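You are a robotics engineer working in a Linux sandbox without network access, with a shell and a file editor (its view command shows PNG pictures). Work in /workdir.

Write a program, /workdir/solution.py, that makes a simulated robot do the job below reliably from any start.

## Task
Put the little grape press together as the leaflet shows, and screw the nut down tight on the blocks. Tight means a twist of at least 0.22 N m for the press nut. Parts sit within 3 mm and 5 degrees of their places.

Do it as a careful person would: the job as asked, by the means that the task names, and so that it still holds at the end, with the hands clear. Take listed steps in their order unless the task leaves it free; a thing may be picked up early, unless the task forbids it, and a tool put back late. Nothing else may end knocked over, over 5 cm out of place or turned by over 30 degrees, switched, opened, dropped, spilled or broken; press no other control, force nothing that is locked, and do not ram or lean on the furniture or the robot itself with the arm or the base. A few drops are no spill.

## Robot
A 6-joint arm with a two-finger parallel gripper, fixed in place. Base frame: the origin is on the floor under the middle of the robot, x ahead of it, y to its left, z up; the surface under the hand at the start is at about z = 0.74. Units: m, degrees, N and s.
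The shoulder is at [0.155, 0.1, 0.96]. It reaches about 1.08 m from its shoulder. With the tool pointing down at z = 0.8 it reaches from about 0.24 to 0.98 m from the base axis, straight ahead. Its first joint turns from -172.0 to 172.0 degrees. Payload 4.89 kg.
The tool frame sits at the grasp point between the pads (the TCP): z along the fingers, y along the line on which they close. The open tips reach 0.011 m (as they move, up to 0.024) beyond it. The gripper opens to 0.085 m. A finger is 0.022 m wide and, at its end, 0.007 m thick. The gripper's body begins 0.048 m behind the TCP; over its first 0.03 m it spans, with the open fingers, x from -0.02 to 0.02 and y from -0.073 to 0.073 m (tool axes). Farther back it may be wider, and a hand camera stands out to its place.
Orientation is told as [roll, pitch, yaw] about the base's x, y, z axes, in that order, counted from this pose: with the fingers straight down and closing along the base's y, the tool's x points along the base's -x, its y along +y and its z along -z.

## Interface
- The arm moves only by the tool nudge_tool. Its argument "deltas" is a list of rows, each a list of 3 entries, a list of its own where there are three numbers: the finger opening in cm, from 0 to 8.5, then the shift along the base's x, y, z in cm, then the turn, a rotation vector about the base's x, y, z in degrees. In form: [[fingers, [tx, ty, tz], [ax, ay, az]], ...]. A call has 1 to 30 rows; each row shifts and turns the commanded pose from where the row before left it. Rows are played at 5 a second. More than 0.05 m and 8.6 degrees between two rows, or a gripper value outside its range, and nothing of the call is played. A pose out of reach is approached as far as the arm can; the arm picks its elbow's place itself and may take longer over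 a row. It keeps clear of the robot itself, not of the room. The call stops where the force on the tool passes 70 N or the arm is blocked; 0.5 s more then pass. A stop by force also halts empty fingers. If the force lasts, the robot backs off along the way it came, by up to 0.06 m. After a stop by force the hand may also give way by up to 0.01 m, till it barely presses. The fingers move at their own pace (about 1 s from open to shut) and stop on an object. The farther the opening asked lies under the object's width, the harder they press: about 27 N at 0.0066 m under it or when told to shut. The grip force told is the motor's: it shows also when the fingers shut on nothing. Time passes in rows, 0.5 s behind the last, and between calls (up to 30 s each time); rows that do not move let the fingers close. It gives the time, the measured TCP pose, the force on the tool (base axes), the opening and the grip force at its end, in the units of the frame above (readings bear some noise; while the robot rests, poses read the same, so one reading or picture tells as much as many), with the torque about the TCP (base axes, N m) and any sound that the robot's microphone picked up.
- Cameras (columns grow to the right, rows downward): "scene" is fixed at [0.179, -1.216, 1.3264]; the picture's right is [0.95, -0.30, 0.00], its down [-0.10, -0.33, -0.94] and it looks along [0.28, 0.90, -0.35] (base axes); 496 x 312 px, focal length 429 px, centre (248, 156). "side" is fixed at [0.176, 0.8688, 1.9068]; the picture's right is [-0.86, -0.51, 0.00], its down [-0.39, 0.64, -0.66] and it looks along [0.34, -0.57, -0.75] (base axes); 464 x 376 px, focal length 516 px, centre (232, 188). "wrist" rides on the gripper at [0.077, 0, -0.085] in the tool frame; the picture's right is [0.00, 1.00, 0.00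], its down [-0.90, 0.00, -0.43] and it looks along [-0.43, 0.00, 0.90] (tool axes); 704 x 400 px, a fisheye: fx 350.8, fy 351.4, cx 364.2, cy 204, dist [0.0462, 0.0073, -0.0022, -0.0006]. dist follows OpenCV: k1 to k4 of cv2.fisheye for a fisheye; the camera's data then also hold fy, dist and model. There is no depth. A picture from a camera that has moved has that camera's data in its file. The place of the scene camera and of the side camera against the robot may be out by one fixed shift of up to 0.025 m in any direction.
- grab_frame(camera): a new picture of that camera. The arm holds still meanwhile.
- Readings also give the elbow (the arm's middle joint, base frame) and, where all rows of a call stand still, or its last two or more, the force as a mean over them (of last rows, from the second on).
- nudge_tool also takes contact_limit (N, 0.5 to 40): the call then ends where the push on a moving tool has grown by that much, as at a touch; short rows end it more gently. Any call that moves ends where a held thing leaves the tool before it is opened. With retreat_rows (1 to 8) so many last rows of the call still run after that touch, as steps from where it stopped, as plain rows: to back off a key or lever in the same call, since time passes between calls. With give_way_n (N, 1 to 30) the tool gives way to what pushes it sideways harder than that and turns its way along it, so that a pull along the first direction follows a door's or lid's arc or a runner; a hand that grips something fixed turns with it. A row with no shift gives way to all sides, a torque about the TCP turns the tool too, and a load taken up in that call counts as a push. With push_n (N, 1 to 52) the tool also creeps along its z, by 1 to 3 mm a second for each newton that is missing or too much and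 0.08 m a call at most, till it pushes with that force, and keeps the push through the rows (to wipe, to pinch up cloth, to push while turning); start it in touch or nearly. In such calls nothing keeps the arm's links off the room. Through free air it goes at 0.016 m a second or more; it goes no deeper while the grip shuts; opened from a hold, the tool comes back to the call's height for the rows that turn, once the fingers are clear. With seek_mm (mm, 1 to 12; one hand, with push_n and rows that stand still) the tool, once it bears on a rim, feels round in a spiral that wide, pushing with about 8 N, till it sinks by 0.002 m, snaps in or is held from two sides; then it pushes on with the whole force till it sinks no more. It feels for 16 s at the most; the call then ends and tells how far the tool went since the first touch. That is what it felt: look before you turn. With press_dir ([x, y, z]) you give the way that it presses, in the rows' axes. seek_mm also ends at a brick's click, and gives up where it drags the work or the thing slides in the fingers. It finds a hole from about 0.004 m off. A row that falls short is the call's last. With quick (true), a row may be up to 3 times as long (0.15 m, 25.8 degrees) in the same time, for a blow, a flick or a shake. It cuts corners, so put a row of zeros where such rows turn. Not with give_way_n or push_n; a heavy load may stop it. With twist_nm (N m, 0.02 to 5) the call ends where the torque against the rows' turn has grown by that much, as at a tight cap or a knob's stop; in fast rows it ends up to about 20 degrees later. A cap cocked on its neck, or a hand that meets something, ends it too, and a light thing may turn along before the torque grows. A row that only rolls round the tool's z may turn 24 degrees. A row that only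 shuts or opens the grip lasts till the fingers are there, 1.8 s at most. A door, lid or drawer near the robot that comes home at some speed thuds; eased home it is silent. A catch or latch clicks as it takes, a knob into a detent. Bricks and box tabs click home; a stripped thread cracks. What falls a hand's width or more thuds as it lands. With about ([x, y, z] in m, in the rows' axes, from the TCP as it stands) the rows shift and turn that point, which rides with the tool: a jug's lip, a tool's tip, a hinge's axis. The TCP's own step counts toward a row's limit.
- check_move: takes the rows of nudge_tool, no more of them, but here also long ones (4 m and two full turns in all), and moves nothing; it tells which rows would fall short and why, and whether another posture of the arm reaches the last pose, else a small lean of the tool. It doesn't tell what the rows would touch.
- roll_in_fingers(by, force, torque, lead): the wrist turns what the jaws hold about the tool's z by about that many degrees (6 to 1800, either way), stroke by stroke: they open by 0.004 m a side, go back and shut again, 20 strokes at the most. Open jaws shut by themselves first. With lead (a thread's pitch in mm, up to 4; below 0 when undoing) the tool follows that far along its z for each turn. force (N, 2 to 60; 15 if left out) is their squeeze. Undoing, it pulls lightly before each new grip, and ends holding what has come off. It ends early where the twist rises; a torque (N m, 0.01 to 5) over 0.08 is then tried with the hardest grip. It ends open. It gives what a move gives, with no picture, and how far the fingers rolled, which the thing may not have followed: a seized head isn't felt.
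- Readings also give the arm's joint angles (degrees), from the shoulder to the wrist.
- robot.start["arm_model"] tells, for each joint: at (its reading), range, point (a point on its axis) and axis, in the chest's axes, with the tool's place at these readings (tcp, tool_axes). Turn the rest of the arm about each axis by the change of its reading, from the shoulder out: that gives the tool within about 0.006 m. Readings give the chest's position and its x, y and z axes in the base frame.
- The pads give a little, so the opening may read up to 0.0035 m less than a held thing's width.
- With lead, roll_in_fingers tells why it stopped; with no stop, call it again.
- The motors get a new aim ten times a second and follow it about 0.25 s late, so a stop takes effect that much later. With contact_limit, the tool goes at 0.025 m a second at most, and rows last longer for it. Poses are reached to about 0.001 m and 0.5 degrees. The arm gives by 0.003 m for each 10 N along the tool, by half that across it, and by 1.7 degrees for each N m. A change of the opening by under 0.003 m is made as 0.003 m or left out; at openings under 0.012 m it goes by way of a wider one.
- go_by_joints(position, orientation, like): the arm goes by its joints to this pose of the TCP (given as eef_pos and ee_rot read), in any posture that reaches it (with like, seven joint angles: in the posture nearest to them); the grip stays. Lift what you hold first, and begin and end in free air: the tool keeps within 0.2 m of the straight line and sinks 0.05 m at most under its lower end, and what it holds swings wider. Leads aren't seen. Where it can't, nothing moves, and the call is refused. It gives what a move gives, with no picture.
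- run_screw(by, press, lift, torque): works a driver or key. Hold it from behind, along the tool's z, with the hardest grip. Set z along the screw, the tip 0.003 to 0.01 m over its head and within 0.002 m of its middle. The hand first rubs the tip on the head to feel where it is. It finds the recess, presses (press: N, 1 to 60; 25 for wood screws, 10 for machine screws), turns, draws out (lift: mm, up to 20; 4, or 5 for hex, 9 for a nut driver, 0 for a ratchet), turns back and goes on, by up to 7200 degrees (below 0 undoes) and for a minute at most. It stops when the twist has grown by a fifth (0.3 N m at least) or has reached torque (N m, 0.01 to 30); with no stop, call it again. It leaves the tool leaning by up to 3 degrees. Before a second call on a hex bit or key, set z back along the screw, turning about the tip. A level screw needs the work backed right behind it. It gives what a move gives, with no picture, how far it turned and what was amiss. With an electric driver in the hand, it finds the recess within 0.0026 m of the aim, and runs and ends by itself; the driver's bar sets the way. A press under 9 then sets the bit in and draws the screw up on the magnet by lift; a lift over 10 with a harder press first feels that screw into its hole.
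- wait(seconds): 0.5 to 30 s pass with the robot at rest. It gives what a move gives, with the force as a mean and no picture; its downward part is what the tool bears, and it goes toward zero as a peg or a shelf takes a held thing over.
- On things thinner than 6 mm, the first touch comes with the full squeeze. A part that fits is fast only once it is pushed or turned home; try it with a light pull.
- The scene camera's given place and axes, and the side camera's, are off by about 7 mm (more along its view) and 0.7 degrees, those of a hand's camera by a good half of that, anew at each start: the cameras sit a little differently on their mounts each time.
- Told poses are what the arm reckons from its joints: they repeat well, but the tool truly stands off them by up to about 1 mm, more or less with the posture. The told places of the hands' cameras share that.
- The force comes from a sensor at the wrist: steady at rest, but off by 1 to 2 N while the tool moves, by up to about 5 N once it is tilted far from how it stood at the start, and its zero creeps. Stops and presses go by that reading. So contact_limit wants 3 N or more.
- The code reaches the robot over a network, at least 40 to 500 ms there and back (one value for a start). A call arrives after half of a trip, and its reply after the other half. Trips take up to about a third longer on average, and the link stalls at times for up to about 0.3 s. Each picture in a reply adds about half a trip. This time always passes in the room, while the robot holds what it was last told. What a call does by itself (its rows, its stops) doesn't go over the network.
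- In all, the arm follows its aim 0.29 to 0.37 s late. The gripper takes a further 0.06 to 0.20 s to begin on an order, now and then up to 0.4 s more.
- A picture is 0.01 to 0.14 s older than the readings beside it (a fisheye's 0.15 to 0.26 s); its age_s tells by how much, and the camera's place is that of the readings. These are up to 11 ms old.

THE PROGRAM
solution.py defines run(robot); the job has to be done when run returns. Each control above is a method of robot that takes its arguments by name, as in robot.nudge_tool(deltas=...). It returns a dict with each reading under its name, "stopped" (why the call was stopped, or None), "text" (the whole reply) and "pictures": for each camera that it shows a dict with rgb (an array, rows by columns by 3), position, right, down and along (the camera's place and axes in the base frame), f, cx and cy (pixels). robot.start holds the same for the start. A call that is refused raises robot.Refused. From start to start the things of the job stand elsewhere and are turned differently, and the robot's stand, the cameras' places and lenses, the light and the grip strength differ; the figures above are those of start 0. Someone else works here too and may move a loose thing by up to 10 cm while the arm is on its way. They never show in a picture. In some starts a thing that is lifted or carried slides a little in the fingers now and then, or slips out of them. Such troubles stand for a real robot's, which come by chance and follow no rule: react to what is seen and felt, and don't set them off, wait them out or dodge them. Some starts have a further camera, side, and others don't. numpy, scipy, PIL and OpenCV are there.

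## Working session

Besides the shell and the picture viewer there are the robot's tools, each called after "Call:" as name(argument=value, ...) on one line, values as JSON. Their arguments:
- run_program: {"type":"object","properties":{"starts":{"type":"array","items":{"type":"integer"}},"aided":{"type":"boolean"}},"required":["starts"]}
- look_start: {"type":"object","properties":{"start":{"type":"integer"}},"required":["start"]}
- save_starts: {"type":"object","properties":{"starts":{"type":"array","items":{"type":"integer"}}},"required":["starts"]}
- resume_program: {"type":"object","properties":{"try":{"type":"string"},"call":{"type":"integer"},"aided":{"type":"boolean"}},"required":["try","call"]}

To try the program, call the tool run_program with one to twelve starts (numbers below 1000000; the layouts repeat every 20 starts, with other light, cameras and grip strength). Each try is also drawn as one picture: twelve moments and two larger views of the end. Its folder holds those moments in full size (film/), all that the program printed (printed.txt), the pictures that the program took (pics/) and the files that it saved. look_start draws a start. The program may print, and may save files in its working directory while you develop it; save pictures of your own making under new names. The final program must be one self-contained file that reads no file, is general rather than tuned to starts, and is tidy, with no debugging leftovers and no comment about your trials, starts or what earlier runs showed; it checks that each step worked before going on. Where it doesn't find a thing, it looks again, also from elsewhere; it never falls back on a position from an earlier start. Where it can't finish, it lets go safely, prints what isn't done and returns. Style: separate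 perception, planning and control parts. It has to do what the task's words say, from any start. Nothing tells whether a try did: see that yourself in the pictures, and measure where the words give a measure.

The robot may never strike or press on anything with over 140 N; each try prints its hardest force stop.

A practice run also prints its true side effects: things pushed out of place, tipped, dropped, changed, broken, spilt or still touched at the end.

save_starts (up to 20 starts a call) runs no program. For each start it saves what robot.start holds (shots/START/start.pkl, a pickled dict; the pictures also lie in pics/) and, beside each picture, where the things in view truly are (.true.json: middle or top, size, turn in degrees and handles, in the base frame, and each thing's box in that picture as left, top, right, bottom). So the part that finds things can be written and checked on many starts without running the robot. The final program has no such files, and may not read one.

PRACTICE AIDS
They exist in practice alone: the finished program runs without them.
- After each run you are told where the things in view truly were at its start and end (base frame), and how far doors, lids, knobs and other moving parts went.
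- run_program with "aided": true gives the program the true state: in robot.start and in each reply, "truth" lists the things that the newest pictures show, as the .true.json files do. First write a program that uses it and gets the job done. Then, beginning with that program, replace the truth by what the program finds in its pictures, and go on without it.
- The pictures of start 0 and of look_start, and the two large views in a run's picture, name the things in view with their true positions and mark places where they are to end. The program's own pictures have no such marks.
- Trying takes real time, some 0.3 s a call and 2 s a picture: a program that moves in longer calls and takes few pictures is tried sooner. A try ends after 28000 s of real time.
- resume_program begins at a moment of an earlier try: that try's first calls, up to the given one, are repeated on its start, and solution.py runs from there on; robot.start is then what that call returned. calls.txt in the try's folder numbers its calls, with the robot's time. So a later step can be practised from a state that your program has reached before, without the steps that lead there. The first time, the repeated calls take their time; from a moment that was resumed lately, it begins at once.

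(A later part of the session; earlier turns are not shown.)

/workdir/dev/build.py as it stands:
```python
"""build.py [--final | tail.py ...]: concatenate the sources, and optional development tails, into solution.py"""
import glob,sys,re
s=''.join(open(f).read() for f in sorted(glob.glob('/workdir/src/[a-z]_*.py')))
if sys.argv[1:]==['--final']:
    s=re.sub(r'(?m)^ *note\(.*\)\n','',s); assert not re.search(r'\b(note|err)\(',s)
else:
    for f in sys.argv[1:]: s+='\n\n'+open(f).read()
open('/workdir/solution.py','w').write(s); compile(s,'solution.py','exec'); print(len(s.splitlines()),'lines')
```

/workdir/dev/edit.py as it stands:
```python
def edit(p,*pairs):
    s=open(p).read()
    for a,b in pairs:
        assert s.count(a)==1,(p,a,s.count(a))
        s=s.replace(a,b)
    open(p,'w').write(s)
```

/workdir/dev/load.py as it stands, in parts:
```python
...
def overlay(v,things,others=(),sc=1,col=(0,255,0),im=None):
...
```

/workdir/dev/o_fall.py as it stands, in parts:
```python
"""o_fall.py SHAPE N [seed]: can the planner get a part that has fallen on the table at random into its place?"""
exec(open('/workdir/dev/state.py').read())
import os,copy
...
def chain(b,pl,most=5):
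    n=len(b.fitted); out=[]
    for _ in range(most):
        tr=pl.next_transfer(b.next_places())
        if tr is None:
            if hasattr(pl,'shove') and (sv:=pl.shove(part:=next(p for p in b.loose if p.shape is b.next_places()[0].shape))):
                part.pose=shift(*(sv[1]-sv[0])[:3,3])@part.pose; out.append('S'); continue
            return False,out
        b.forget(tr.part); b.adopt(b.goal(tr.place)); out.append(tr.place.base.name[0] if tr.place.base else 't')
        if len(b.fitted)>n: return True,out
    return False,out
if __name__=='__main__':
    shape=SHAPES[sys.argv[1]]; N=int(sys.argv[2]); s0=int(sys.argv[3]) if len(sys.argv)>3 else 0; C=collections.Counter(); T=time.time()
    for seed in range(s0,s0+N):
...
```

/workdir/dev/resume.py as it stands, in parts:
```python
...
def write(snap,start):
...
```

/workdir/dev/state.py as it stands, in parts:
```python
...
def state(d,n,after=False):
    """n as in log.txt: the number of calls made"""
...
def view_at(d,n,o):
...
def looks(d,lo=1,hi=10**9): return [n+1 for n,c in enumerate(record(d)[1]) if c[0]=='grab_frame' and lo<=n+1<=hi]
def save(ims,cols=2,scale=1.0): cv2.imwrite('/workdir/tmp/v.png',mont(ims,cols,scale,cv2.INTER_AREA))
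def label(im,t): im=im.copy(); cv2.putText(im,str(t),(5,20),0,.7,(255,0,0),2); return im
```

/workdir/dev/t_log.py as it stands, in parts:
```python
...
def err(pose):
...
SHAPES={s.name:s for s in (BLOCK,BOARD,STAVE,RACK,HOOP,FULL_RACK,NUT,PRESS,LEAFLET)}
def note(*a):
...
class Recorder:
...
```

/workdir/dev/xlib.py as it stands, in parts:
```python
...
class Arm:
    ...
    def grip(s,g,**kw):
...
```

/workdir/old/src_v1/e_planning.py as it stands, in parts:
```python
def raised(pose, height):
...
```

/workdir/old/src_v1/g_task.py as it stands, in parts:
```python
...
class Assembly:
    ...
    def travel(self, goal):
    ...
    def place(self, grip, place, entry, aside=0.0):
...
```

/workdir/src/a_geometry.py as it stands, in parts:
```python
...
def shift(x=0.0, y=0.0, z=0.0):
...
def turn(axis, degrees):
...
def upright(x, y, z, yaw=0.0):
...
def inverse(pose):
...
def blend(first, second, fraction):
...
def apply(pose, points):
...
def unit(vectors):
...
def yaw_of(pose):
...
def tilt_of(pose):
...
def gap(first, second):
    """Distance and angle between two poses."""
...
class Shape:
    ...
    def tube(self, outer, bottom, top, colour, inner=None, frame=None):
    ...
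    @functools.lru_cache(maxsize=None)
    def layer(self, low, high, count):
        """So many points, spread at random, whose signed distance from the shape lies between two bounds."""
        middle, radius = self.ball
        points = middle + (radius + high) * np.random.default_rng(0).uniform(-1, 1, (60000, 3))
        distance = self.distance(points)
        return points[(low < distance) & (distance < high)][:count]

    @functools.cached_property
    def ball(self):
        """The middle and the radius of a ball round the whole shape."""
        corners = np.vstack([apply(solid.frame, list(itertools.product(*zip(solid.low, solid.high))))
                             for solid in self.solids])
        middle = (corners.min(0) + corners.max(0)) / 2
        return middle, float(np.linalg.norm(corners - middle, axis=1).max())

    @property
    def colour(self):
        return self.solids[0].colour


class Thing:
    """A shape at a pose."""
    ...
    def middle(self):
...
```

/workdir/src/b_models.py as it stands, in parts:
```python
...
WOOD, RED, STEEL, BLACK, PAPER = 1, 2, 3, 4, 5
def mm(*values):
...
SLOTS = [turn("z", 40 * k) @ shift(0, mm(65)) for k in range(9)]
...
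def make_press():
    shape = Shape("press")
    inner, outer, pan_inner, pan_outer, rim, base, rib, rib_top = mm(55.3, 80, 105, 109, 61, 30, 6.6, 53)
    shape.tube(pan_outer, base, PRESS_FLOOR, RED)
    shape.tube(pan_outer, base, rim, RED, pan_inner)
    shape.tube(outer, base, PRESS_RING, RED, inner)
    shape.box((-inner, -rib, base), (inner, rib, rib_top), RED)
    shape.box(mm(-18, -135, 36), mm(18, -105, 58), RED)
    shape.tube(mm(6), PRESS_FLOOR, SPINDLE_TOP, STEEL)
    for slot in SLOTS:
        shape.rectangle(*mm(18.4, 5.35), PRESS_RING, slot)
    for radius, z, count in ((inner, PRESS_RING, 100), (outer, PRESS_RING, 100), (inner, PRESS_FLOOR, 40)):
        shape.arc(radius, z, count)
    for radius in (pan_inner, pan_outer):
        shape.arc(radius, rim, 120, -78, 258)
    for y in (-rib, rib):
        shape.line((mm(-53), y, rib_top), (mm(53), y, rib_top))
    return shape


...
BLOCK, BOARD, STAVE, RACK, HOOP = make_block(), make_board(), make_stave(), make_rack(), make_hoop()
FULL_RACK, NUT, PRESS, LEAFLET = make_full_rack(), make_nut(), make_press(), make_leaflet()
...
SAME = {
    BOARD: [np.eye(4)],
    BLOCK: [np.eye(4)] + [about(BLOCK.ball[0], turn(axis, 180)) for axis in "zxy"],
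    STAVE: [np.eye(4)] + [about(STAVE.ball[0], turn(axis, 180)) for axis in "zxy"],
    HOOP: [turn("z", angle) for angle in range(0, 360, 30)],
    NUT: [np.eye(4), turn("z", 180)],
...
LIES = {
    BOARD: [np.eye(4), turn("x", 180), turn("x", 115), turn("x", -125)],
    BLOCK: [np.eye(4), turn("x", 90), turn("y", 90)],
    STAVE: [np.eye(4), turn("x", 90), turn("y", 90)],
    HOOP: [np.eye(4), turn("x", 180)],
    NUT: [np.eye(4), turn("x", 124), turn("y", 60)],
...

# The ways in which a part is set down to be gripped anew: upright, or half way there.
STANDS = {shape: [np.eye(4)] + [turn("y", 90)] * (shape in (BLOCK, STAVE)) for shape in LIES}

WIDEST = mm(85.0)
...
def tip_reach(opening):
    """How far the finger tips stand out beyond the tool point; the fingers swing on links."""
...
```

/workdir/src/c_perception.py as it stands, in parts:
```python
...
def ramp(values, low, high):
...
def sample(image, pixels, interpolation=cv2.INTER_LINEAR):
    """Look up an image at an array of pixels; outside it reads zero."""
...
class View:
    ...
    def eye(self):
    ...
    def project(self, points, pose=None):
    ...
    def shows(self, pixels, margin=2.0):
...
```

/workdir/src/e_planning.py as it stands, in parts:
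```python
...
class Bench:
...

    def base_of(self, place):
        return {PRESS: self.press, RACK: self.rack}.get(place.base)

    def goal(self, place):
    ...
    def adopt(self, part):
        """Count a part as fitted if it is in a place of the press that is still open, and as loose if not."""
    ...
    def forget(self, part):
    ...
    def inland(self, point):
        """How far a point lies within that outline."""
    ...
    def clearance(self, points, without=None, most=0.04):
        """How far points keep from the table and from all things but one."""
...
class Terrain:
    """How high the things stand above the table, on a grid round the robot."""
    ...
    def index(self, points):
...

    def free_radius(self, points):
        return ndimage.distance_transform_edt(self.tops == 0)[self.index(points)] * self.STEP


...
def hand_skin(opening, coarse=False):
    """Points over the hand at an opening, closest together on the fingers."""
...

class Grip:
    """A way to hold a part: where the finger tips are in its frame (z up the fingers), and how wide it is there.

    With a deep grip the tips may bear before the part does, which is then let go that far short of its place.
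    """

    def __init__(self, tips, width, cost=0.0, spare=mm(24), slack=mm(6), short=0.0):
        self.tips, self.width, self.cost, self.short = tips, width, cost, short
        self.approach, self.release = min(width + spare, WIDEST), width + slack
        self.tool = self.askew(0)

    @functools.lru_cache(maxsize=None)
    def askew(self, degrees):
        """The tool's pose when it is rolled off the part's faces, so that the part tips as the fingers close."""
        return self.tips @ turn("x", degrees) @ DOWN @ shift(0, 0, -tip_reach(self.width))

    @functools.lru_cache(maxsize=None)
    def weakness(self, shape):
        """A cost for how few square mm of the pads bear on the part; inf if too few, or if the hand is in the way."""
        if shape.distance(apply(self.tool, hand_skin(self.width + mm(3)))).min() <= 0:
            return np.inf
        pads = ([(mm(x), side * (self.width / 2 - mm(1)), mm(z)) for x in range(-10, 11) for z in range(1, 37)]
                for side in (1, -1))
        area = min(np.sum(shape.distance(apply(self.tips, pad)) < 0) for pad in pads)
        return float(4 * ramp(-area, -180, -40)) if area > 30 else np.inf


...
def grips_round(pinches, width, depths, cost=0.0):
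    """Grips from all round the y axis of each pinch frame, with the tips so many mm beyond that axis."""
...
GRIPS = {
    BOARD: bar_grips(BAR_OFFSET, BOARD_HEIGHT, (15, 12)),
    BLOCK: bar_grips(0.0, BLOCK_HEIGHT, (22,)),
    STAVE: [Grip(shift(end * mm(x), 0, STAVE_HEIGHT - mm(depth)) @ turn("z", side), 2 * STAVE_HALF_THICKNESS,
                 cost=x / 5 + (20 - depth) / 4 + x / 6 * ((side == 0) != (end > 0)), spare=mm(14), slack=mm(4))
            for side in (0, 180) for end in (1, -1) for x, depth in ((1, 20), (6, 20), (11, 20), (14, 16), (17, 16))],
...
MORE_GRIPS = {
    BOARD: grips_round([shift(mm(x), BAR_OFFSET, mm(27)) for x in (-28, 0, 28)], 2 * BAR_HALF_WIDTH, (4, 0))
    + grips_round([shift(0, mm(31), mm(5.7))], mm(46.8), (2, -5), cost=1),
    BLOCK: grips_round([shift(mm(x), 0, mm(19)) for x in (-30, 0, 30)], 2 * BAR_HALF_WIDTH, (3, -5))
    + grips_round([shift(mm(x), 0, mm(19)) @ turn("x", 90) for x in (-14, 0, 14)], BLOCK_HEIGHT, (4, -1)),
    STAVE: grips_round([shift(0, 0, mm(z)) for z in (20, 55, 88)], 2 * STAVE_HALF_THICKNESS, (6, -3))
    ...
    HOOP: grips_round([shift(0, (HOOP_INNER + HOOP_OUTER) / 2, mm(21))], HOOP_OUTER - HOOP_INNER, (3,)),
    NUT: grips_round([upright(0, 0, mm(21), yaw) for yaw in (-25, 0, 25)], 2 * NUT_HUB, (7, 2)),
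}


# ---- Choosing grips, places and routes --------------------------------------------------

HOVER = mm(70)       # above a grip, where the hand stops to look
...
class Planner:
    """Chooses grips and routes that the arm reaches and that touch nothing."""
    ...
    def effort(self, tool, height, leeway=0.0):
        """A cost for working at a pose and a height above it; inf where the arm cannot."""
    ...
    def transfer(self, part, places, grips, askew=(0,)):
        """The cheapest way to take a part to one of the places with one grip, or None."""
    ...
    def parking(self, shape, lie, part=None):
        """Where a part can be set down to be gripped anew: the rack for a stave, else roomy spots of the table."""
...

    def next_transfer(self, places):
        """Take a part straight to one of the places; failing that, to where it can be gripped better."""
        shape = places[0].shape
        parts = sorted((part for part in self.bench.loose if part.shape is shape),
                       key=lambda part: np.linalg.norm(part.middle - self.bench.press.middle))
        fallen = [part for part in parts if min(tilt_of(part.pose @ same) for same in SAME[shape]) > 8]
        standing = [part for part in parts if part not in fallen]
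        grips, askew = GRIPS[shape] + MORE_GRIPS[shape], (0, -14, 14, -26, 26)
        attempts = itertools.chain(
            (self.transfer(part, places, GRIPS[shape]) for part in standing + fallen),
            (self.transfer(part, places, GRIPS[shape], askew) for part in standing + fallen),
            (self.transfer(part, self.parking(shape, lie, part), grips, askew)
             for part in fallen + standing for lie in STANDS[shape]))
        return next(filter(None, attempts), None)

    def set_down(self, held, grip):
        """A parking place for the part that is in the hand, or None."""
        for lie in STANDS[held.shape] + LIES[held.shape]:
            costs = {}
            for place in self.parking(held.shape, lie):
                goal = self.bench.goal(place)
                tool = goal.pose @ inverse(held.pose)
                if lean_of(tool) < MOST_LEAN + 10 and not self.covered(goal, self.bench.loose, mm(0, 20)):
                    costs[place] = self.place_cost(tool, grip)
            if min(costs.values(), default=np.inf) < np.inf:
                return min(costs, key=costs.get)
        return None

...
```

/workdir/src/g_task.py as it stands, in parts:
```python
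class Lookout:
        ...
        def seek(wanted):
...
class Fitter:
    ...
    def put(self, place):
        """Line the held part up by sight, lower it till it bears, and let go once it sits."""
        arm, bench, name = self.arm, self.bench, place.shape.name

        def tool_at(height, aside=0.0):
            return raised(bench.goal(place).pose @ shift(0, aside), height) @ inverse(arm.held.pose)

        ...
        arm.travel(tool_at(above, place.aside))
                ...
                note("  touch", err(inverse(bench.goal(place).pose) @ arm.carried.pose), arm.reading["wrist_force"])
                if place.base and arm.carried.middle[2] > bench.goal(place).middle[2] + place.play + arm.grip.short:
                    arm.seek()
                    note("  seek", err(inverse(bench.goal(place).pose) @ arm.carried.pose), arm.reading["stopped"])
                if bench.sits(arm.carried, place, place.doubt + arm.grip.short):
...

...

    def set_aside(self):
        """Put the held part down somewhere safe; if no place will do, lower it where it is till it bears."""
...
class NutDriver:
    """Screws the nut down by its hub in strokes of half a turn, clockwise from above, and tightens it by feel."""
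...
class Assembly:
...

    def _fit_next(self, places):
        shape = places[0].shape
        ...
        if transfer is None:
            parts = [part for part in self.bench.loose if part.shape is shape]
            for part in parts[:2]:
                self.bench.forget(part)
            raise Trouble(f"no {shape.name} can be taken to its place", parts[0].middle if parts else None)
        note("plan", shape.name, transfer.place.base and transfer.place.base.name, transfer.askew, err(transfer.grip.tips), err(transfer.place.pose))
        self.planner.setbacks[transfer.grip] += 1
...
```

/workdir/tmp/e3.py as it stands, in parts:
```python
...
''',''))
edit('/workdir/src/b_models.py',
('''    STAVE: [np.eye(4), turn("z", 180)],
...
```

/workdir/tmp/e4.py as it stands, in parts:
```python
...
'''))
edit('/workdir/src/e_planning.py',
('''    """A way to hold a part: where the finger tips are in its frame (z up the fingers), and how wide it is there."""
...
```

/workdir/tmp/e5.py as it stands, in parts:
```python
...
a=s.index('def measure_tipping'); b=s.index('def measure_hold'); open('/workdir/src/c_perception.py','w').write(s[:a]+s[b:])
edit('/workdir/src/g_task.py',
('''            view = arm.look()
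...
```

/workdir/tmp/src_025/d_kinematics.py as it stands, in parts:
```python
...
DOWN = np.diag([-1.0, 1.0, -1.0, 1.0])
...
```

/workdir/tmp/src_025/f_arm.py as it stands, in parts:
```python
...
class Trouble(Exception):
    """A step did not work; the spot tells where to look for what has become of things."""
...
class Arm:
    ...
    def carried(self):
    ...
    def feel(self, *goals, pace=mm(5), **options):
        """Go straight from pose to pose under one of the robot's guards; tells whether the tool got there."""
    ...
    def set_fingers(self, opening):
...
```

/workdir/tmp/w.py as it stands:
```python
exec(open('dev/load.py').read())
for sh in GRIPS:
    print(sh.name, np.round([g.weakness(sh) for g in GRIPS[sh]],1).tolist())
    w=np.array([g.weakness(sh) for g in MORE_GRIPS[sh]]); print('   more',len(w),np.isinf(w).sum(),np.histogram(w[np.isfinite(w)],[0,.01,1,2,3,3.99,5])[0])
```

```bash
cd /workdir && python3 - <<'E'
import sys; sys.path.insert(0,'dev')
from edit import edit
s=open('src/e_planning.py').read()
a=s.index('    def next_transfer'); b=s.index('    def set_down')
s=s[:a]+'''    def stand_up(self, part):
        """A transfer that leaves a part standing, or nearer to it, where there is room; None if there is none."""
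        shape = part.shape
        attempts = (self.transfer(part, self.parking(shape, lie, part), ALL_GRIPS[shape], ASKEW) for lie in STANDS[shape])
        return next(filter(None, attempts), None)

    def move_out(self, part):
        """A transfer that lays a part down where it can then be stood up; None if there is none."""
        shape, pose = part.shape, part.pose
        places = [place for lie in LIES[shape][1:] for place in self.parking(shape, lie, part)]
        while transfer := self.transfer(part, places, ALL_GRIPS[shape], ASKEW):
            part.pose = transfer.place.pose
            leads_on, part.pose = self.stand_up(part), pose
            if leads_on:
                return transfer
            places = [place for place in places if gap(place.pose, transfer.place.pose)[1] > 1]
        return None

    def next_transfer(self, places):
        """Take a part straight to one of the places; failing that, to where it can be gripped better."""
        shape = places[0].shape
        parts = sorted((part for part in self.bench.loose if part.shape is shape),
                       key=lambda part: np.linalg.norm(part.middle - self.bench.press.middle))
        fallen = [part for part in parts if min(tilt_of(part.pose @ same) for same in SAME[shape]) > 8]
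        standing = [part for part in parts if part not in fallen]
        attempts = itertools.chain(
            (self.transfer(part, places, GRIPS[shape]) for part in standing + fallen),
            (self.transfer(part, places, GRIPS[shape], ASKEW) for part in standing + fallen),
            map(self.stand_up, fallen + standing), map(self.move_out, fallen + standing))
        return next(filter(None, attempts), None)

'''+s[b:]
open('src/e_planning.py','w').write(s)
edit('src/e_planning.py',
('''    + grips_round([shift(0, mm(31), mm(5.7))], mm(46.8), (2, -5), cost=1),
''','''    + grips_round([shift(0, mm(31), mm(5.7))], mm(46.8), (2, -5), cost=1)
    + grips_round([shift(0, mm(y), mm(5.7)) @ turn("x", 90) for y in (13, 47)], mm(11.4), (3, 0), cost=1),
'''),
('''(7, 2)),
}
''','''(7, 2)),
}
ALL_GRIPS = {shape: GRIPS[shape] + MORE_GRIPS[shape] for shape in GRIPS}
ASKEW = (0, -14, 14, -26, 26)
'''))
edit('src/b_models.py',
('''# The ways in which a part is set down to be gripped anew: upright, or half way there.
STANDS = {shape: [np.eye(4)] + [turn("y", 90)] * (shape in (BLOCK, STAVE)) for shape in LIES}
''','''# The ways in which a part is set down to be gripped anew: upright, half way there, or so that it settles upright.
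STANDS = {
    BOARD: [np.eye(4), turn("x", 35), turn("x", -35)],
    BLOCK: [np.eye(4), turn("y", 90)],
    STAVE: [np.eye(4), turn("y", 90)],
    HOOP: [np.eye(4)],
    NUT: [np.eye(4)],
}
'''))
edit('dev/o_fall.py',("        b.forget(tr.part); b.adopt(b.goal(tr.place));","        g=b.goal(tr.place)\n        if g.shape is BOARD and 30<tilt_of(g.pose)<40: g.pose=upright(*g.pose[:2,3],b.level,yaw_of(g.pose))\n        b.forget(tr.part); b.adopt(g);"))
E
(timeout 570 python3 dev/o_fall.py stave 60 > tmp/f1.txt 2>&1 &) ; timeout 380 python3 dev/o_fall.py block 80 > tmp/f2.txt 2>&1;  timeout 190 python3 dev/o_fall.py 'half board' 40 >> tmp/f2.txt 2>&1; cat tmp/f1.txt tmp/f2.txt
```

```text
0 lay 0  r0.55 dp112 tilt90 [(14, 'rack'), (21, 'press')]
3 lay 3  r0.55 dp152 tilt90 [(6, 'rack'), (20, 'press')]
4 lay 4  r0.83 dp115 tilt90 [(21, 'press'), (51, 'half board')]
6 lay 6  r0.66 dp150 tilt90 [(4, 'rack'), (28, 'press')]
11 lay 11  r0.55 dp115 tilt90 [(20, 'press'), (44, 'stave')]
16 lay 16  r0.68 dp119 tilt90 [(20, 'press'), (46, 'stave')]
20 lay 0  r0.60 dp126 tilt90 [(21, 'press'), (25, 'rack')]
30 lay 10  r0.58 dp149 tilt90 [(13, 'rack'), (20, 'press')]
35 lay 15  r0.69 dp158 tilt90 [(10, 'rack'), (31, 'press')]
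37 lay 17  r0.63 dp127 tilt90 [(21, 'press'), (42, 'rack')]
39 lay 19  r0.82 dp268 tilt90 [(2, 'hoop'), (24, 'rack')]
stave 20 layouts [((False, ''), 11), ((True, 'rp'), 45), ((True, 'trp'), 4)] 240 s
3 lay 3  r0.62 dp132 tilt90 [(14, 'press'), (65, 'half board')]
7 lay 7  r0.64 dp144 tilt90 [(15, 'press'), (68, 'half board')]
28 lay 8  r0.77 dp137 tilt90 [(13, 'press'), (22, 'leaflet')]
38 lay 18  r0.55 dp118 tilt90 [(14, 'press'), (53, 'half board')]
57 lay 17  r0.68 dp139 tilt90 [(17, 'press'), (71, 'half board')]
62 lay 2  r0.80 dp110 tilt90 [(13, 'press'), (46, 'half board')]
69 lay 9  r0.67 dp129 tilt90 [(12, 'press'), (45, 'half board')]
block 20 layouts [((False, ''), 7), ((True, 'p'), 16), ((True, 'tp'), 56), ((True, 'ttp'), 1)] 258 s
12 lay 12  r0.68 dp137 tilt125 [(5, 'press'), (42, 'block')]
26 lay 6  r0.79 dp132 tilt0 [(11, 'press'), (40, 'block')]
half board 20 layouts [((False, ''), 2), ((True, 'p'), 25), ((True, 'tp'), 13)] 112 s
```

```bash
cd /workdir && cat > tmp/q.py <<'E'
exec(open('dev/state.py').read())
ims=[]
for d in ('026_start21','026_start23','026_start25','026_start26','026_start24','026_start27'):
    S=state(d,60); P=S.bench.press; best=None
    for n in looks(d):
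        v=view_at(d,n,S.optics); s=P.pose[:3,3]+(0,0,.02)-v.eye; el=np.degrees(np.arcsin(-unit(s)[2])); q=v.project(P.pose[:3,3]+np.array([[0,0,.02]]))
        if v.shows(q,70).all() and sample(v.clear,q)[0]>.9 and np.linalg.norm(s)<.5 and (best is None or el<best[0]): best=(el,n,v,q[0])
    el,n,v,q=best; im=overlay(v,[P],sc=3)
    for a in range(0,360,30):
        for r in (.1,):
            p=v.project(apply(P.pose@turn('z',a),[[r,0,0]]))[0]*3+1; cv2.circle(im,tuple(p.astype(int)),2,(0,255,255),-1); cv2.putText(im,str(a),tuple(p.astype(int)+(3,12)),0,.4,(0,255,255),1)
    x,y=(q*3).astype(int); im=cv2.copyMakeBorder(im,400,400,400,400,0)[y+400-260:y+400+200,x+400-340:x+400+340]; ims.append(label(im,'%s %d el%.0f'%(d,n,el)))
save(ims,2)
E
rm -f tmp/v.png; python3 tmp/q.py
```

```text
(no output)
```

View /workdir/tmp/v.png

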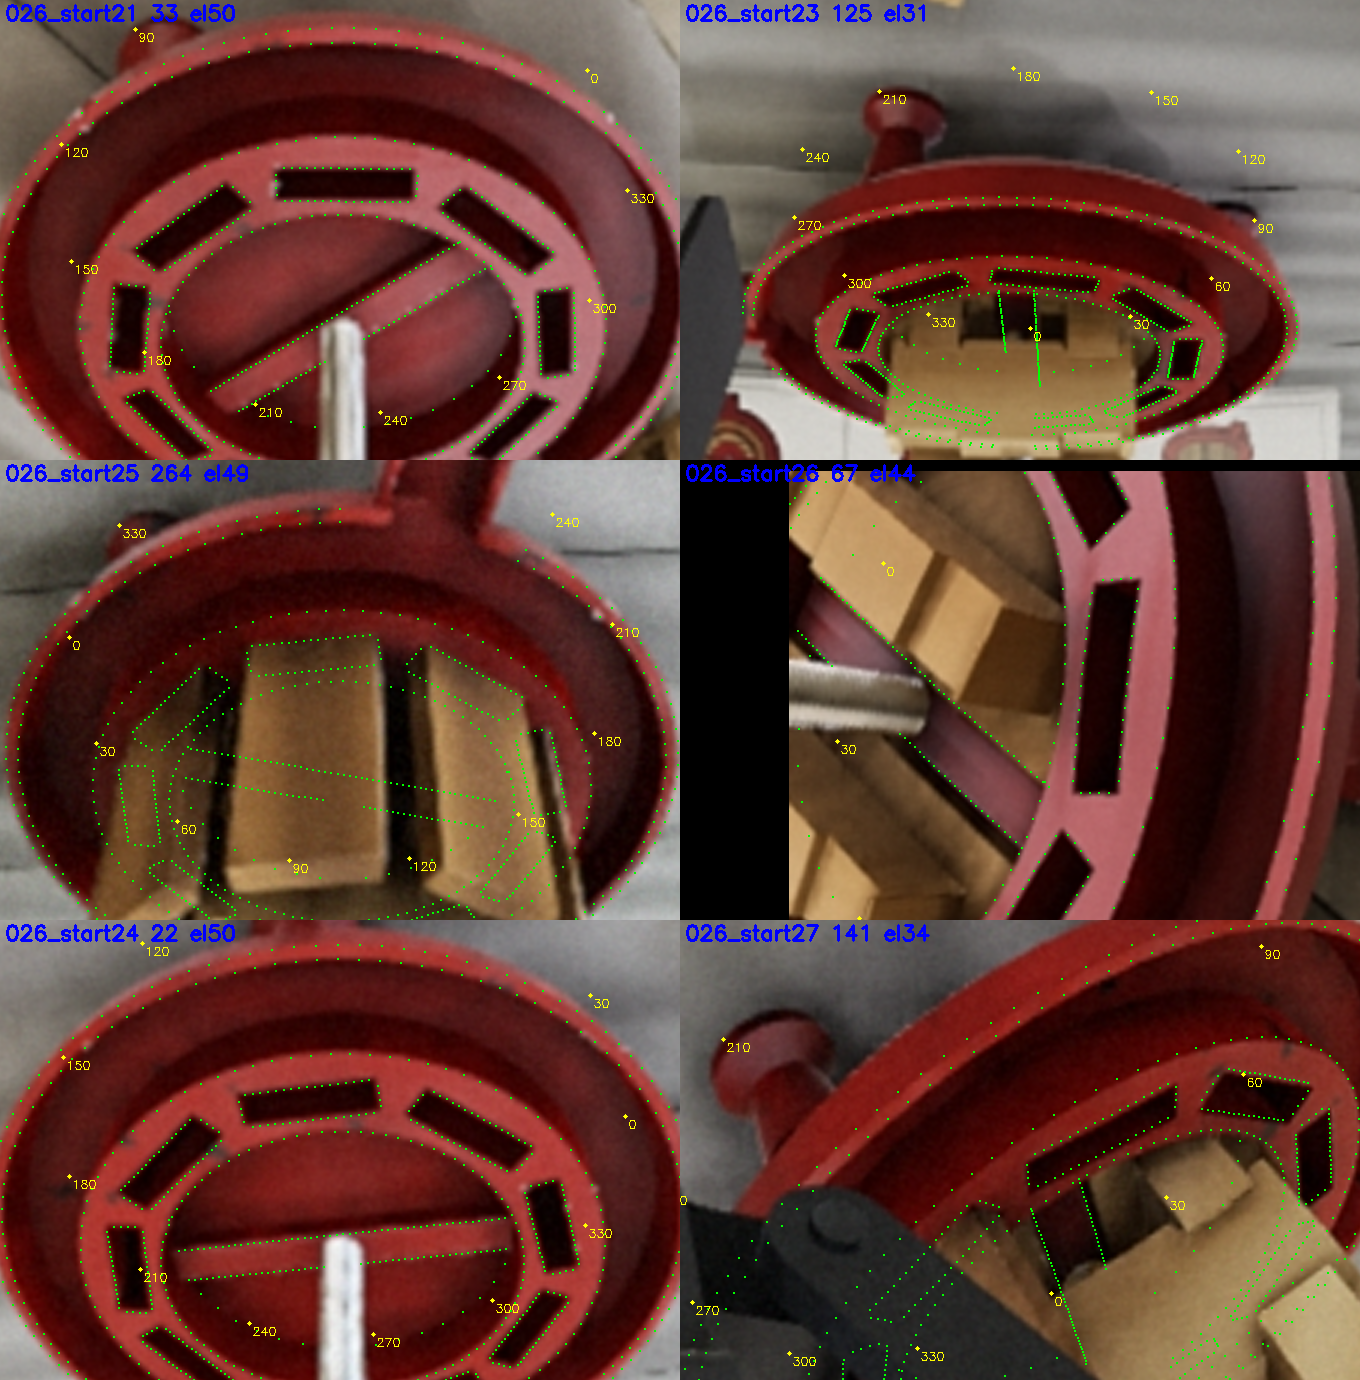

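```bash
cd /workdir && python3 - <<'E'
import sys; sys.path.insert(0,'dev')
from edit import edit
edit('src/b_models.py',
('''    for slot in SLOTS:
        shape.rectangle''','''    for foot in (0, 120, 240):
        shape.tube(mm(16), 0.0, base, RED, frame=turn("z", foot) @ shift(0, mm(85)))
    for slot in SLOTS:
        shape.rectangle'''))
edit('src/e_planning.py',
('''    def set_down(self, held, grip):''','''    def _slides(self, part):
        """The free ways for a part over the table, as (cost, heading, distance): the roomier the end, the cheaper."""
        skin, terrain = part.skin(mm(6)) + (0, 0, mm(4)), Terrain(self.bench, part)
        least, rim = self.bench.clearance(skin, part, mm(4)) - mm(0.5), min(self.bench.inland(part.middle), 0.02)
        flattest = part.pose[:2, np.abs(part.pose[2, :3]).argmin()]
        for degrees in range(0, 360, 30):
            heading = np.degrees(np.arctan2(*flattest[::-1])) + degrees
            for distance in np.arange(mm(15), mm(160), mm(15)):
                way = apply(turn("z", heading), (distance, 0, 0))
                if self.bench.clearance(skin + way, part) < least or self.bench.inland(part.middle + way) < rim:
                    break
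                room = terrain.free_radius(skin + way)
                yield 8 * distance + (degrees % 90 > 0) / 2 - 80 * np.minimum(room, 0.06).mean(), heading, distance

    def shove(self, part):
        """Where shut fingers begin and end to push a part along the table into the open; None if they cannot."""
        bench, hand = self.bench, hand_skin(0.0)
        slides = [slide for slide in self._slides(part) if slide[2] > mm(40)]
        stances = [(lean / 40 + (roll % 180 > 0) / 2, turn("z", side) @ turn("y", lean) @ turn("z", roll - side) @ DOWN)
                   for lean, sides in ((0, (0,)), (25, range(90, 271, 45)), (45, range(90, 271, 45)))
                   for side in sides for roll in range(0, 360, 90)]

        @functools.cache
        def start_of(heading, stance):
            tool = turn("z", heading) @ stances[stance][1] @ shift(0, 0, -tip_reach(0.0))
            tool = shift(*part.middle[:2], bench.level + mm(2.5) - apply(tool, hand)[:, 2].min()) @ tool
            while part.distance(apply(tool, hand)).min() < mm(7):
                tool = shift(*apply(turn("z", heading), (-mm(3), 0, 0))) @ tool
            return tool if self.room(tool, 0.0, mm(3)) > mm(3) and self.effort(tool, HOVER) < np.inf else None

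        options = [(cost + stance[0], heading, distance, k)
                   for cost, heading, distance in slides for k, stance in enumerate(stances)]
        for _, heading, distance, k in sorted(options) if part.skin(mm(6))[:, 2].min() < bench.level + mm(4) else ():
            if (start := start_of(heading, k)) is not None:
                way = apply(turn("z", heading), (distance + mm(8), 0, 0))
                passed = [shift(*fraction * way) @ start for fraction in np.linspace(1, 0, 10)]
                if all(bench.clearance(apply(tool, hand), part) > mm(3) for tool in passed):
                    if self.effort(passed[0], HOVER) < np.inf:
                        return start, passed[0]
        return None

    def set_down(self, held, grip):'''),
('''    def free_radius(self, points):
        return ndimage.distance_transform_edt(self.tops == 0)[self.index(points)] * self.STEP
''','''    @functools.cached_property
    def _open(self):
        return ndimage.distance_transform_edt(self.tops == 0) * self.STEP

    def free_radius(self, points):
        return self._open[self.index(points)]
'''))
edit('dev/o_fall.py',("part.pose=shift(*(sv[1]-sv[0])[:3,3])@part.pose;","w=(sv[1]-sv[0])[:3,3]; part.pose=shift(*(w-.008*unit(w)))@part.pose;"),
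("    shape=SHAPES[sys.argv[1]];","    if os.environ.get('LEAN'): Planner.move_out=lambda s,p:None; Planner.way_out=lambda s,p:np.eye(4)\n    shape=SHAPES[sys.argv[1]];"))
E
export LEAN=1; (timeout 570 python3 dev/o_fall.py stave 60 > tmp/f1.txt 2>&1 &) ; timeout 380 python3 dev/o_fall.py block 80 > tmp/f2.txt 2>&1;  timeout 190 python3 dev/o_fall.py 'half board' 40 >> tmp/f2.txt 2>&1; cat tmp/f1.txt tmp/f2.txt
```

```text
0 lay 0  r0.43 dp154 tilt90 [(20, 'rack'), (22, 'press')]
4 lay 4  r0.83 dp115 tilt90 [(21, 'press'), (51, 'half board')]
9 lay 9 SSSSS r0.87 dp146 tilt90 [(20, 'press'), (50, 'hoop')]
11 lay 11 SS r0.55 dp115 tilt90 [(4, 'press'), (44, 'stave')]
20 lay 0 SSSSS r0.60 dp126 tilt90 [(20, 'press'), (25, 'rack')]
22 lay 2 SSSSS r0.77 dp140 tilt90 [(20, 'press'), (42, 'hoop')]
52 lay 12 SSSSS r0.78 dp182 tilt90 [(39, 'press'), (80, 'stave')]
59 lay 19  r0.60 dp154 tilt90 [(1, 'press'), (13, 'rack')]
stave 20 layouts [((False, ''), 3), ((False, 'SS'), 1), ((False, 'SSSSS'), 4), ((True, 'SSSrp'), 1), ((True, 'SSrp'), 2), ((True, 'Srp'), 15), ((True, 'rp'), 33), ((True, 'trp'), 1)] 368 s
28 lay 8 S r0.77 dp137 tilt90 [(13, 'press'), (22, 'leaflet')]
62 lay 2 S r0.80 dp110 tilt90 [(13, 'press'), (46, 'half board')]
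block 20 layouts [((False, 'S'), 2), ((True, 'Stp'), 8), ((True, 'p'), 16), ((True, 'tp'), 54)] 308 s
half board 20 layouts [((True, 'Sp'), 3), ((True, 'Stp'), 1), ((True, 'p'), 23), ((True, 'tp'), 13)] 103 s
```

```bash
cd /workdir && sed -i "s/if os.environ.get('LEAN'): Planner.move_out=lambda s,p:None; /if os.environ.get('LEAN'): /" dev/o_fall.py; (LEAN=1 timeout 570 python3 dev/o_fall.py stave 60 > tmp/f1.txt 2>&1 &) ; timeout 570 python3 dev/o_fall.py stave 60 > tmp/f2.txt 2>&1; sleep 30;  cat tmp/f1.txt tmp/f2.txt
```

```text
4 lay 4  r0.83 dp115 tilt90 [(21, 'press'), (51, 'half board')]
11 lay 11 SS r0.55 dp115 tilt90 [(4, 'press'), (44, 'stave')]
59 lay 19  r0.60 dp154 tilt90 [(1, 'press'), (13, 'rack')]
stave 20 layouts [((False, ''), 2), ((False, 'SS'), 1), ((True, 'SStrp'), 1), ((True, 'Srp'), 14), ((True, 'Strp'), 4), ((True, 'rp'), 33), ((True, 'trp'), 5)] 361 s
4 lay 4  r0.83 dp115 tilt90 [(21, 'press'), (51, 'half board')]
stave 20 layouts [((False, ''), 1), ((True, 'SSrp'), 1), ((True, 'Srp'), 6), ((True, 'Strp'), 2), ((True, 'rp'), 45), ((True, 'trp'), 5)] 391 s
```

```bash
cd /workdir && python3 - <<'E'
import sys; sys.path.insert(0,'dev')
from edit import edit
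edit('src/e_planning.py',
('''class Grip:
''','''def purchase(held, width):
    """How many square mm of each pad bear on a part, which is given in the tool's frame."""
    pads = ([(mm(x), side * (width / 2 - mm(1)), tip_reach(width) - mm(z)) for x in range(-10, 11) for z in range(1, 37)]
            for side in (1, -1))
    return min(np.sum(held.distance(pad) < 0) for pad in pads)


class Grip:
'''),
('''        """A cost for how few square mm of the pads bear on the part; inf if too few, or if the hand is in the way."""
        if shape.distance(apply(self.tool, hand_skin(self.width + mm(3)))).min() <= 0:
            return np.inf
        pads = ([(mm(x), side * (self.width / 2 - mm(1)), mm(z)) for x in range(-10, 11) for z in range(1, 37)]
                for side in (1, -1))
        area = min(np.sum(shape.distance(apply(self.tips, pad)) < 0) for pad in pads)
        return float(4 * ramp(-area, -180, -40)) if area > 30 else np.inf
''','''        """A cost for how little of the pads bears on the part; inf if too little, or if the hand is in the way."""
        held = Thing(shape, inverse(self.tool))
        area, clear = purchase(held, self.width), held.distance(hand_skin(self.width + mm(3))).min() > 0
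        return float(4 * ramp(-area, -180, -40)) if clear and area > 30 else np.inf
'''),
('''        parts = sorted((part for part in self.bench.loose if part.shape is shape),
                       key=lambda part: np.linalg.norm(part.middle - self.bench.press.middle))
        fallen''','''        parts = self.bench.spares(shape)
        fallen'''),
('''    def base_of(self, place):''','''    def spares(self, shape):
        """The loose parts of a shape, nearest to the press first; but if any have fallen onto it, those alone."""
        offsets = {part: part.middle - self.press.pose[:3, 3] for part in self.loose if part.shape is shape}
        parts = sorted(offsets, key=lambda part: np.hypot(*offsets[part][:2]))
        return [part for part in parts if np.hypot(*offsets[part][:2]) < mm(115) and offsets[part][2] > mm(40)] or parts

    def base_of(self, place):'''))
edit('src/g_task.py',
('''                if place.base and arm.carried.middle[2] > bench.goal(place).middle[2] + place.play + arm.grip.short:
                    arm.seek()
''','''                too_high = arm.carried.middle[2] > bench.goal(place).middle[2] + place.play + arm.grip.short
                if place.base and too_high and purchase(arm.held, arm.grip.width) > FIRM:
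                    arm.seek()
'''),
('''    def set_aside(self):''','''    def shove(self, start, end):
        """Push gently along the table with shut fingers."""
        arm = self.arm
        arm.set_fingers(0.0)
        arm.travel(raised(start, HOVER))
        if arm.feel(raised(start, HOVER - mm(10)), start, contact_limit=6):
            arm.feel(blend(start, end, 0.02), end, contact_limit=5)
            arm.feel(shift(*mm(8) * unit((start - end)[:3, 3])) @ arm.aim)

    def set_aside(self):'''),
('''            parts = [part for part in self.bench.loose if part.shape is shape]
            for part in parts[:2]:
                self.bench.forget(part)
            raise Trouble(f"no {shape.name} can be taken to its place", parts[0].middle if parts else None)
''','''            return self._free(shape)
'''),
('''    def _fit_next(self, places):''','''    def _free(self, shape):
        """No part of this shape can be gripped: push one into the open, or else take a new look at them."""
        parts = self.bench.spares(shape)
        for part in parts:
            if stroke := self.planner.shove(part):
                note("shove", err(stroke[0]), err(stroke[1]))
                self.fitter.shove(*stroke)
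                self.bench.forget(part)
                raise Trouble(f"a {shape.name} had to be pushed into the open", arm_spot(self.arm))
        for part in parts[:2]:
            self.bench.forget(part)
        raise Trouble(f"no {shape.name} can be taken to its place", parts[0].middle if parts else None)

    def _fit_next(self, places):'''),
('arm_spot(self.arm)','self.arm.tool[:3, 3]'))
edit('src/e_planning.py',('''def purchase(held, width):''','''FIRM = 130  # square mm of pad; with less, a part does not stand being pressed on


def purchase(held, width):'''))
E
cat > dev/t_drop.py <<'E'
# practice only: let parts fall at random moments, and skip the screwing
_R=[None]; _LEFT=[None,None]; _P={'stave':.22,'block':.35,'half board':.4,'hoop':.4,'nut':.5}; _N=[0]
NutDriver.screw_down=lambda self:None
_get=Recorder.__getattr__
def _dropping(s,name):
    call=_get(s,name)
    if name!='nudge_tool': return call
    def f(**kw):
        arm=_A[0].arm
        if _R[0] is None: _R[0]=np.random.default_rng(int(abs(s.start['pictures']['scene']['position'][0])*1e6))
        if not arm.held: _LEFT[:]=None,None; return call(**kw)
        if _LEFT[0] is None:
            _LEFT[0]=True; _LEFT[1]=int(_R[0].integers(6,48)) if _R[0].uniform()<_P[arm.held.shape.name] and not _N[0] else None
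            _N[0]=max(_N[0]-1,0)
        rows=kw['deltas']
        if _LEFT[1] is None or kw.get('contact_limit')==5 or 'seek_mm' in kw: return call(**kw)
        if _LEFT[1]>=len(rows)-1: _LEFT[1]-=len(rows)-1; return call(**kw)
        k=_LEFT[1]; _LEFT[1]=None; _N[0]=2; rows=[list(r) for r in rows[:k+3]]
        for r in rows[k:]: r[0]=100*arm.grip.width+.6
        note('FORCED',arm.held.shape.name,k,len(kw['deltas']),kw.get('contact_limit'))
        return dict(call(**dict(kw,deltas=rows)),stopped='the held thing left the tool')
    return f
Recorder.__getattr__=_dropping
E
python3 tmp/w.py | grep more; cat dev/resume.py; python3 dev/resume.py 026_start23 333 && python3 dev/build.py dev/t_log.py tmp/t_resume.py
```

```text
   more 576 312 [130  50  50   6  20   8]
   more 576 40 [404  56  28  24  24   0]
   more 720 148 [314  70  56  46  62  24]
   more 48 40 [0 8 0 0 0 0]
   more 288 180 [78 30  0  0  0  0]
"""resume.py RUN CALL: writes tmp/t_resume.py with the program's state after that call of a recorded try"""
import sys,pickle,numpy as np
def plain(x):
    if isinstance(x,dict): return {k:plain(v) for k,v in x.items()}
    if isinstance(x,(list,)): return [plain(v) for v in x]
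    if isinstance(x,tuple): return tuple(plain(v) for v in x)
    return x.tolist() if isinstance(x,(np.ndarray,np.generic)) else x
def write(snap,start):
    snap=dict(snap,start={k:start[k] for k in ('arm_model','chest position','chest axes','eef_pos','ee_rot')})
    open('/workdir/tmp/t_resume.py','w').write('_RESUME='+repr(plain(snap))+'\n')
if __name__=='__main__':
    d,n=sys.argv[1],int(sys.argv[2]); snaps,res=pickle.load(open(f'/workdir/runs/{d}/snap.pkl','rb'))
    write(snaps[n],res['start'] if res else pickle.load(open(f'/workdir/runs/{d}/rec.pkl','rb'))[0])
2356 lines
```

```bash
cd /workdir && cat > tmp/t_shove.py <<'E'
NutDriver.screw_down=lambda self:None
_nt=Planner.next_transfer; _K=[2]
def _next(self,places):
    _K[0]-=1
    return None if _K[0]>=0 else _nt(self,places)
Planner.next_transfer=_next
E
python3 dev/build.py dev/t_log.py tmp/t_resume.py tmp/t_shove.py
```

```text
2364 lines
```

Call:
resume_program(try="026_start23", call=333, aided=true)

```text
start 23: the program ran to its end; ended at 1228 s after 165 calls; force stops 0; side effects: none; picture: runs/027_start23/film.png
truly, at the start (base frame, m): grape press middle [0.729, 0.006, 0.827], turned 4.0 degrees; half board middle [0.526, -0.214, 0.758], turned -173.0 degrees; half board middle [0.5, -0.43, 0.758], turned -35.0 degrees; notched block middle [0.457, -0.023, 0.759], turned 106.0 degrees; notched block middle [0.485, -0.319, 0.759], turned 18.0 degrees; notched block middle [0.817, -0.26, 0.759], turned -125.0 degrees; notched block middle [0.625, -0.396, 0.759], turned -74.0 degrees; oak stave middle [0.462, 0.286, 0.798], turned -93.0 degrees; oak stave middle [0.46, 0.234, 0.798], turned -93.0 degrees; oak stave middle [0.457, 0.182, 0.798], turned -93.0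 degrees; oak stave middle [0.507, 0.284, 0.798], turned -93.0 degrees; oak stave middle [0.505, 0.232, 0.798], turned -93.0 degrees; oak stave middle [0.502, 0.18, 0.798], turned -93.0 degrees; oak stave middle [0.552, 0.281, 0.798], turned -93.0 degrees; oak stave middle [0.549, 0.229, 0.798], turned -93.0 degrees; oak stave middle [0.547, 0.177, 0.798], turned -93.0 degrees
truly, at the end (base frame, m): grape press middle [0.729, 0.006, 0.827], turned 4.0 degrees; half board middle [0.73, -0.012, 0.803], turned -176.0 degrees; half board middle [0.727, 0.051, 0.803], turned 4.0 degrees; notched block middle [0.7, 0.017, 0.834], turned 93.0 degrees; notched block middle [0.756, 0.021, 0.834], turned 93.0 degrees; notched block middle [0.729, -0.008, 0.866], turned -176.0 degrees; notched block middle [0.727, 0.047, 0.866], turned 4.0 degrees; oak stave middle [0.754, -0.04, 0.835], turned -156.0 degrees; oak stave middle [0.791, 0.035, 0.835], turned -76.0 degrees; oak stave middle [0.767, 0.072, 0.835], turned -36.0 degrees; oak stave middle [0.71, -0.043, 0.835], turned 164.0 degrees; oak stave middle [0.684, 0.067, 0.835], turned 44.0 degrees; oak stave middle [0.786, -0.01, 0.835], turned -116.0 degrees; oak stave middle [0.664, 0.027, 0.835], turned -96.0 degrees; oak stave middle [0.724, 0.084, 0.835], turned -176.0 degrees; oak stave middle [0.675, -0.017, 0.835], turned 124.0 degrees
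Trouble: no stave can be taken to its place.
Trouble: a stave had to be pushed into the open.
Trouble: the stave may not have stayed in its place.
Trouble: the hoop is not where it was.
The press is together and its nut is tight.
```

```bash
cd /workdir; grep -v confidence runs/027_start23/log.txt | cut -c1-170 | head -80
```

```text
  0 TROUBLE no stave can be taken to its place None
 40     refind press 0.776 [1.0 0.7 -0.6 | 0.0 0.0 -0.2]
 40     refind rack 0.97 [0.6 -0.5 -0.2 | 0.0 0.0 -0.1]
 40     locate stave 0.852 [522.8 106.6 744.0 | 64.8 75.9 75.9]
 40     check block 0.806 [-0.1 0.1 0.2 | 0.0 0.0 -0.0]
 40 shove [628.1 159.8 765.8 | 169.6 60.2 0.0] [563.6 107.5 765.8 | 169.6 60.2 0.0]
 46 TROUBLE a stave had to be pushed into the open [0.569, 0.112, 0.766]
 59     refind press 0.762 [-0.0 0.1 -0.2 | 0.0 0.0 -0.1]
 59     refind rack 0.96 [0.3 0.1 -0.2 | 0.0 0.0 0.0]
 59     locate stave 0.884 [585.4 76.6 743.6 | 68.5 -70.4 -70.4]
 59     check block 0.823 [0.0 -0.1 -0.0 | 0.0 0.0 0.1]
 59 plan stave rack 0 [-0.0 -2.6 56.5 | 46.7 46.7 -80.9] [-52.0 -45.0 8.0 | 0.0 0.0 0.0]
 62   confirm stave 0.739 [0.3 -0.7 -0.7 | -0.0 -0.5 0.0]
 64   confirm stave 0.595 [-1.0 -0.9 -0.0 | 0.0 0.7 -0.0]
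 65   shut 0.036 38 [-0.8 -0.2 -1.1 | 0.3 0.0 0.6]
 68   hold 0.524 [-2.2 -0.0 -0.3 | 0.0 -1.2 0.0]
 68     base 0.911 [-0.4 -0.6 -0.0 | 0.0 0.0 0.1] off [0.0 -1.1 41.4 | -1.2 -0.0 0.1]
 70   hold 0.417 [-2.1 -0.0 -0.2 | 0.0 -1.2 0.0]
 70     base 0.958 [0.1 0.3 0.3 | 0.0 0.0 -0.1] off [0.1 -0.5 22.7 | 0.2 0.0 0.3]
 71   touch [0.0 -0.1 -0.8 | 0.1 0.0 0.1] [-3.3, -1.4, 2.2]
 74   left 0.4 [-0.5 1.3 0.3 | 0.0 0.0 0.8]
 74 TROUBLE the stave may not have stayed in its place [0.547, 0.178, 0.797]
 86     refind press 0.762 [0.2 0.0 0.3 | 0.0 0.0 0.0]
 86     refind rack 0.918 [0.0 0.3 0.0 | 0.0 0.0 -0.1]
 86     check stave 0.694 [-0.4 0.1 0.0 | 0.0 0.0 0.9]
 86 plan stave press 0 [1.0 0.0 80.0 | 0.0 0.0 0.0] [0.0 65.0 45.0 | 0.0 0.0 0.0]
 88   confirm stave 0.488 [0.1 -0.0 0.0 | 0.0 0.0 -0.3]
 90   confirm stave 0.817 [0.1 0.3 0.2 | 0.0 0.0 0.1]
 91   shut 0.01 38.2 [-0.5 0.2 -0.6 | 0.1 -0.1 -0.0]
 94   hold 0.883 [-0.9 0.0 0.2 | 0.0 0.2 -0.0]
 94     base 0.935 [-0.4 -0.6 -0.3 | 0.0 0.0 0.2] off [0.1 22.6 44.3 | 0.0 0.3 0.3]
 96   hold 0.778 [-1.0 0.1 0.2 | -0.0 0.2 0.0]
 96     base 0.924 [-0.2 0.1 0.1 | 0.0 0.0 -0.0] off [-0.2 0.2 25.5 | -0.0 0.3 0.3]
 97   touch [-0.0 -0.3 -0.4 | -0.2 -0.2 -0.3] [0.2, 0.5, 0.4]
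100   left 0.726 [-0.7 0.5 -0.0 | 0.0 0.0 0.1]
111     refind press 0.722 [-0.2 0.1 -0.1 | 0.0 0.0 -0.2]
111     check block 0.808 [-0.2 0.2 0.0 | 0.0 0.0 -0.1]
111     check block 0.809 [0.0 -0.1 -0.0 | 0.0 0.0 -0.1]
111 plan hoop press 0 [0.0 70.3 11.5 | 0.0 0.0 0.0] [0.0 0.0 129.5 | 0.0 0.0 0.0]
113   confirm hoop 0 [0.1 -1.6 0.1 | 0.0 0.0 0.0]
113 TROUBLE the hoop is not where it was [0.706, 0.301, 0.752]
125     refind press 0.718 [1.0 -0.2 0.0 | 0.0 0.0 0.2]
125     refind rack 0.972 [-0.5 -0.2 0.1 | 0.0 0.0 0.0]
125     locate hoop 0.915 [772.2 239.0 739.8 | 0.0 -0.0 148.4]
125 plan hoop press 0 [-35.2 60.9 11.5 | 0.0 0.0 30.0] [0.0 0.0 129.5 | 0.0 0.0 0.0]
127   confirm hoop 0.823 [0.4 -0.3 -0.3 | 0.0 0.0 0.0]
129   confirm hoop 0.804 [-0.1 0.2 0.6 | 0.0 0.0 0.0]
130   shut 0.0176 38.2 [0.1 0.4 -0.0 | -0.2 -0.2 0.2]
133   hold 0.82 [-1.1 0.2 -0.3 | -0.1 -0.4 -0.1]
133     base 0.968 [-0.7 0.3 -0.1 | 0.0 0.0 -0.0] off [1.1 0.3 40.8 | -0.0 -0.1 -0.2]
135   hold 0.803 [-1.1 0.2 -0.3 | -0.1 -0.4 -0.1]
135     base 0.964 [0.0 -0.2 -0.2 | 0.0 0.0 0.1] off [-0.3 0.2 20.6 | -0.1 -0.1 -0.2]
136   touch [-0.4 0.1 4.6 | 0.2 0.0 0.1] [0.2, 0.3, -1.5]
139   left 0.862 [-0.2 0.2 0.4 | 0.0 0.0 -0.0]
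139 plan nut press 0 [0.0 0.0 13.0 | 0.0 0.0 180.0] [0.0 0.0 152.0 | 0.0 0.0 135.0]
141   confirm nut 0.906 [-0.0 1.2 0.3 | 0.0 0.0 2.5]
143   confirm nut 0.85 [-0.3 0.2 0.1 | 0.0 0.0 0.1]
144   shut 0.0308 38.2 [-0.2 -0.9 -0.2 | -0.1 0.1 -0.3]
147   hold 0.816 [-0.2 -0.0 -0.2 | -0.0 -0.1 0.0]
147     base 0.87 [-0.3 -0.0 0.4 | 0.0 0.0 0.0] off [-0.4 -0.6 46.0 | 0.1 0.1 0.0]
149   hold 0.884 [-0.2 -0.1 -0.3 | -0.0 -0.1 0.1]
149     base 0.726 [-0.1 -0.2 0.2 | 0.0 0.0 -0.2] off [-0.5 -0.5 26.0 | 0.1 0.1 0.2]
150   touch [-0.3 0.0 3.7 | 0.2 0.1 0.1] [-0.9, 0.0, -3.0]
153   left 0.832 [-0.2 -0.1 2.5 | 0.0 0.0 0.2]
164     refind press 0.689 [-0.0 0.1 -0.1 | 0.0 0.0 -0.1]
164     check hoop 0.716 [-0.6 0.3 0.5 | 0.0 0.0 0.0]
165 cpu 77.5 rss 327
```

```bash
cd /workdir && python3 dev/build.py dev/t_log.py dev/t_drop.py
```

```text
2378 lines
```

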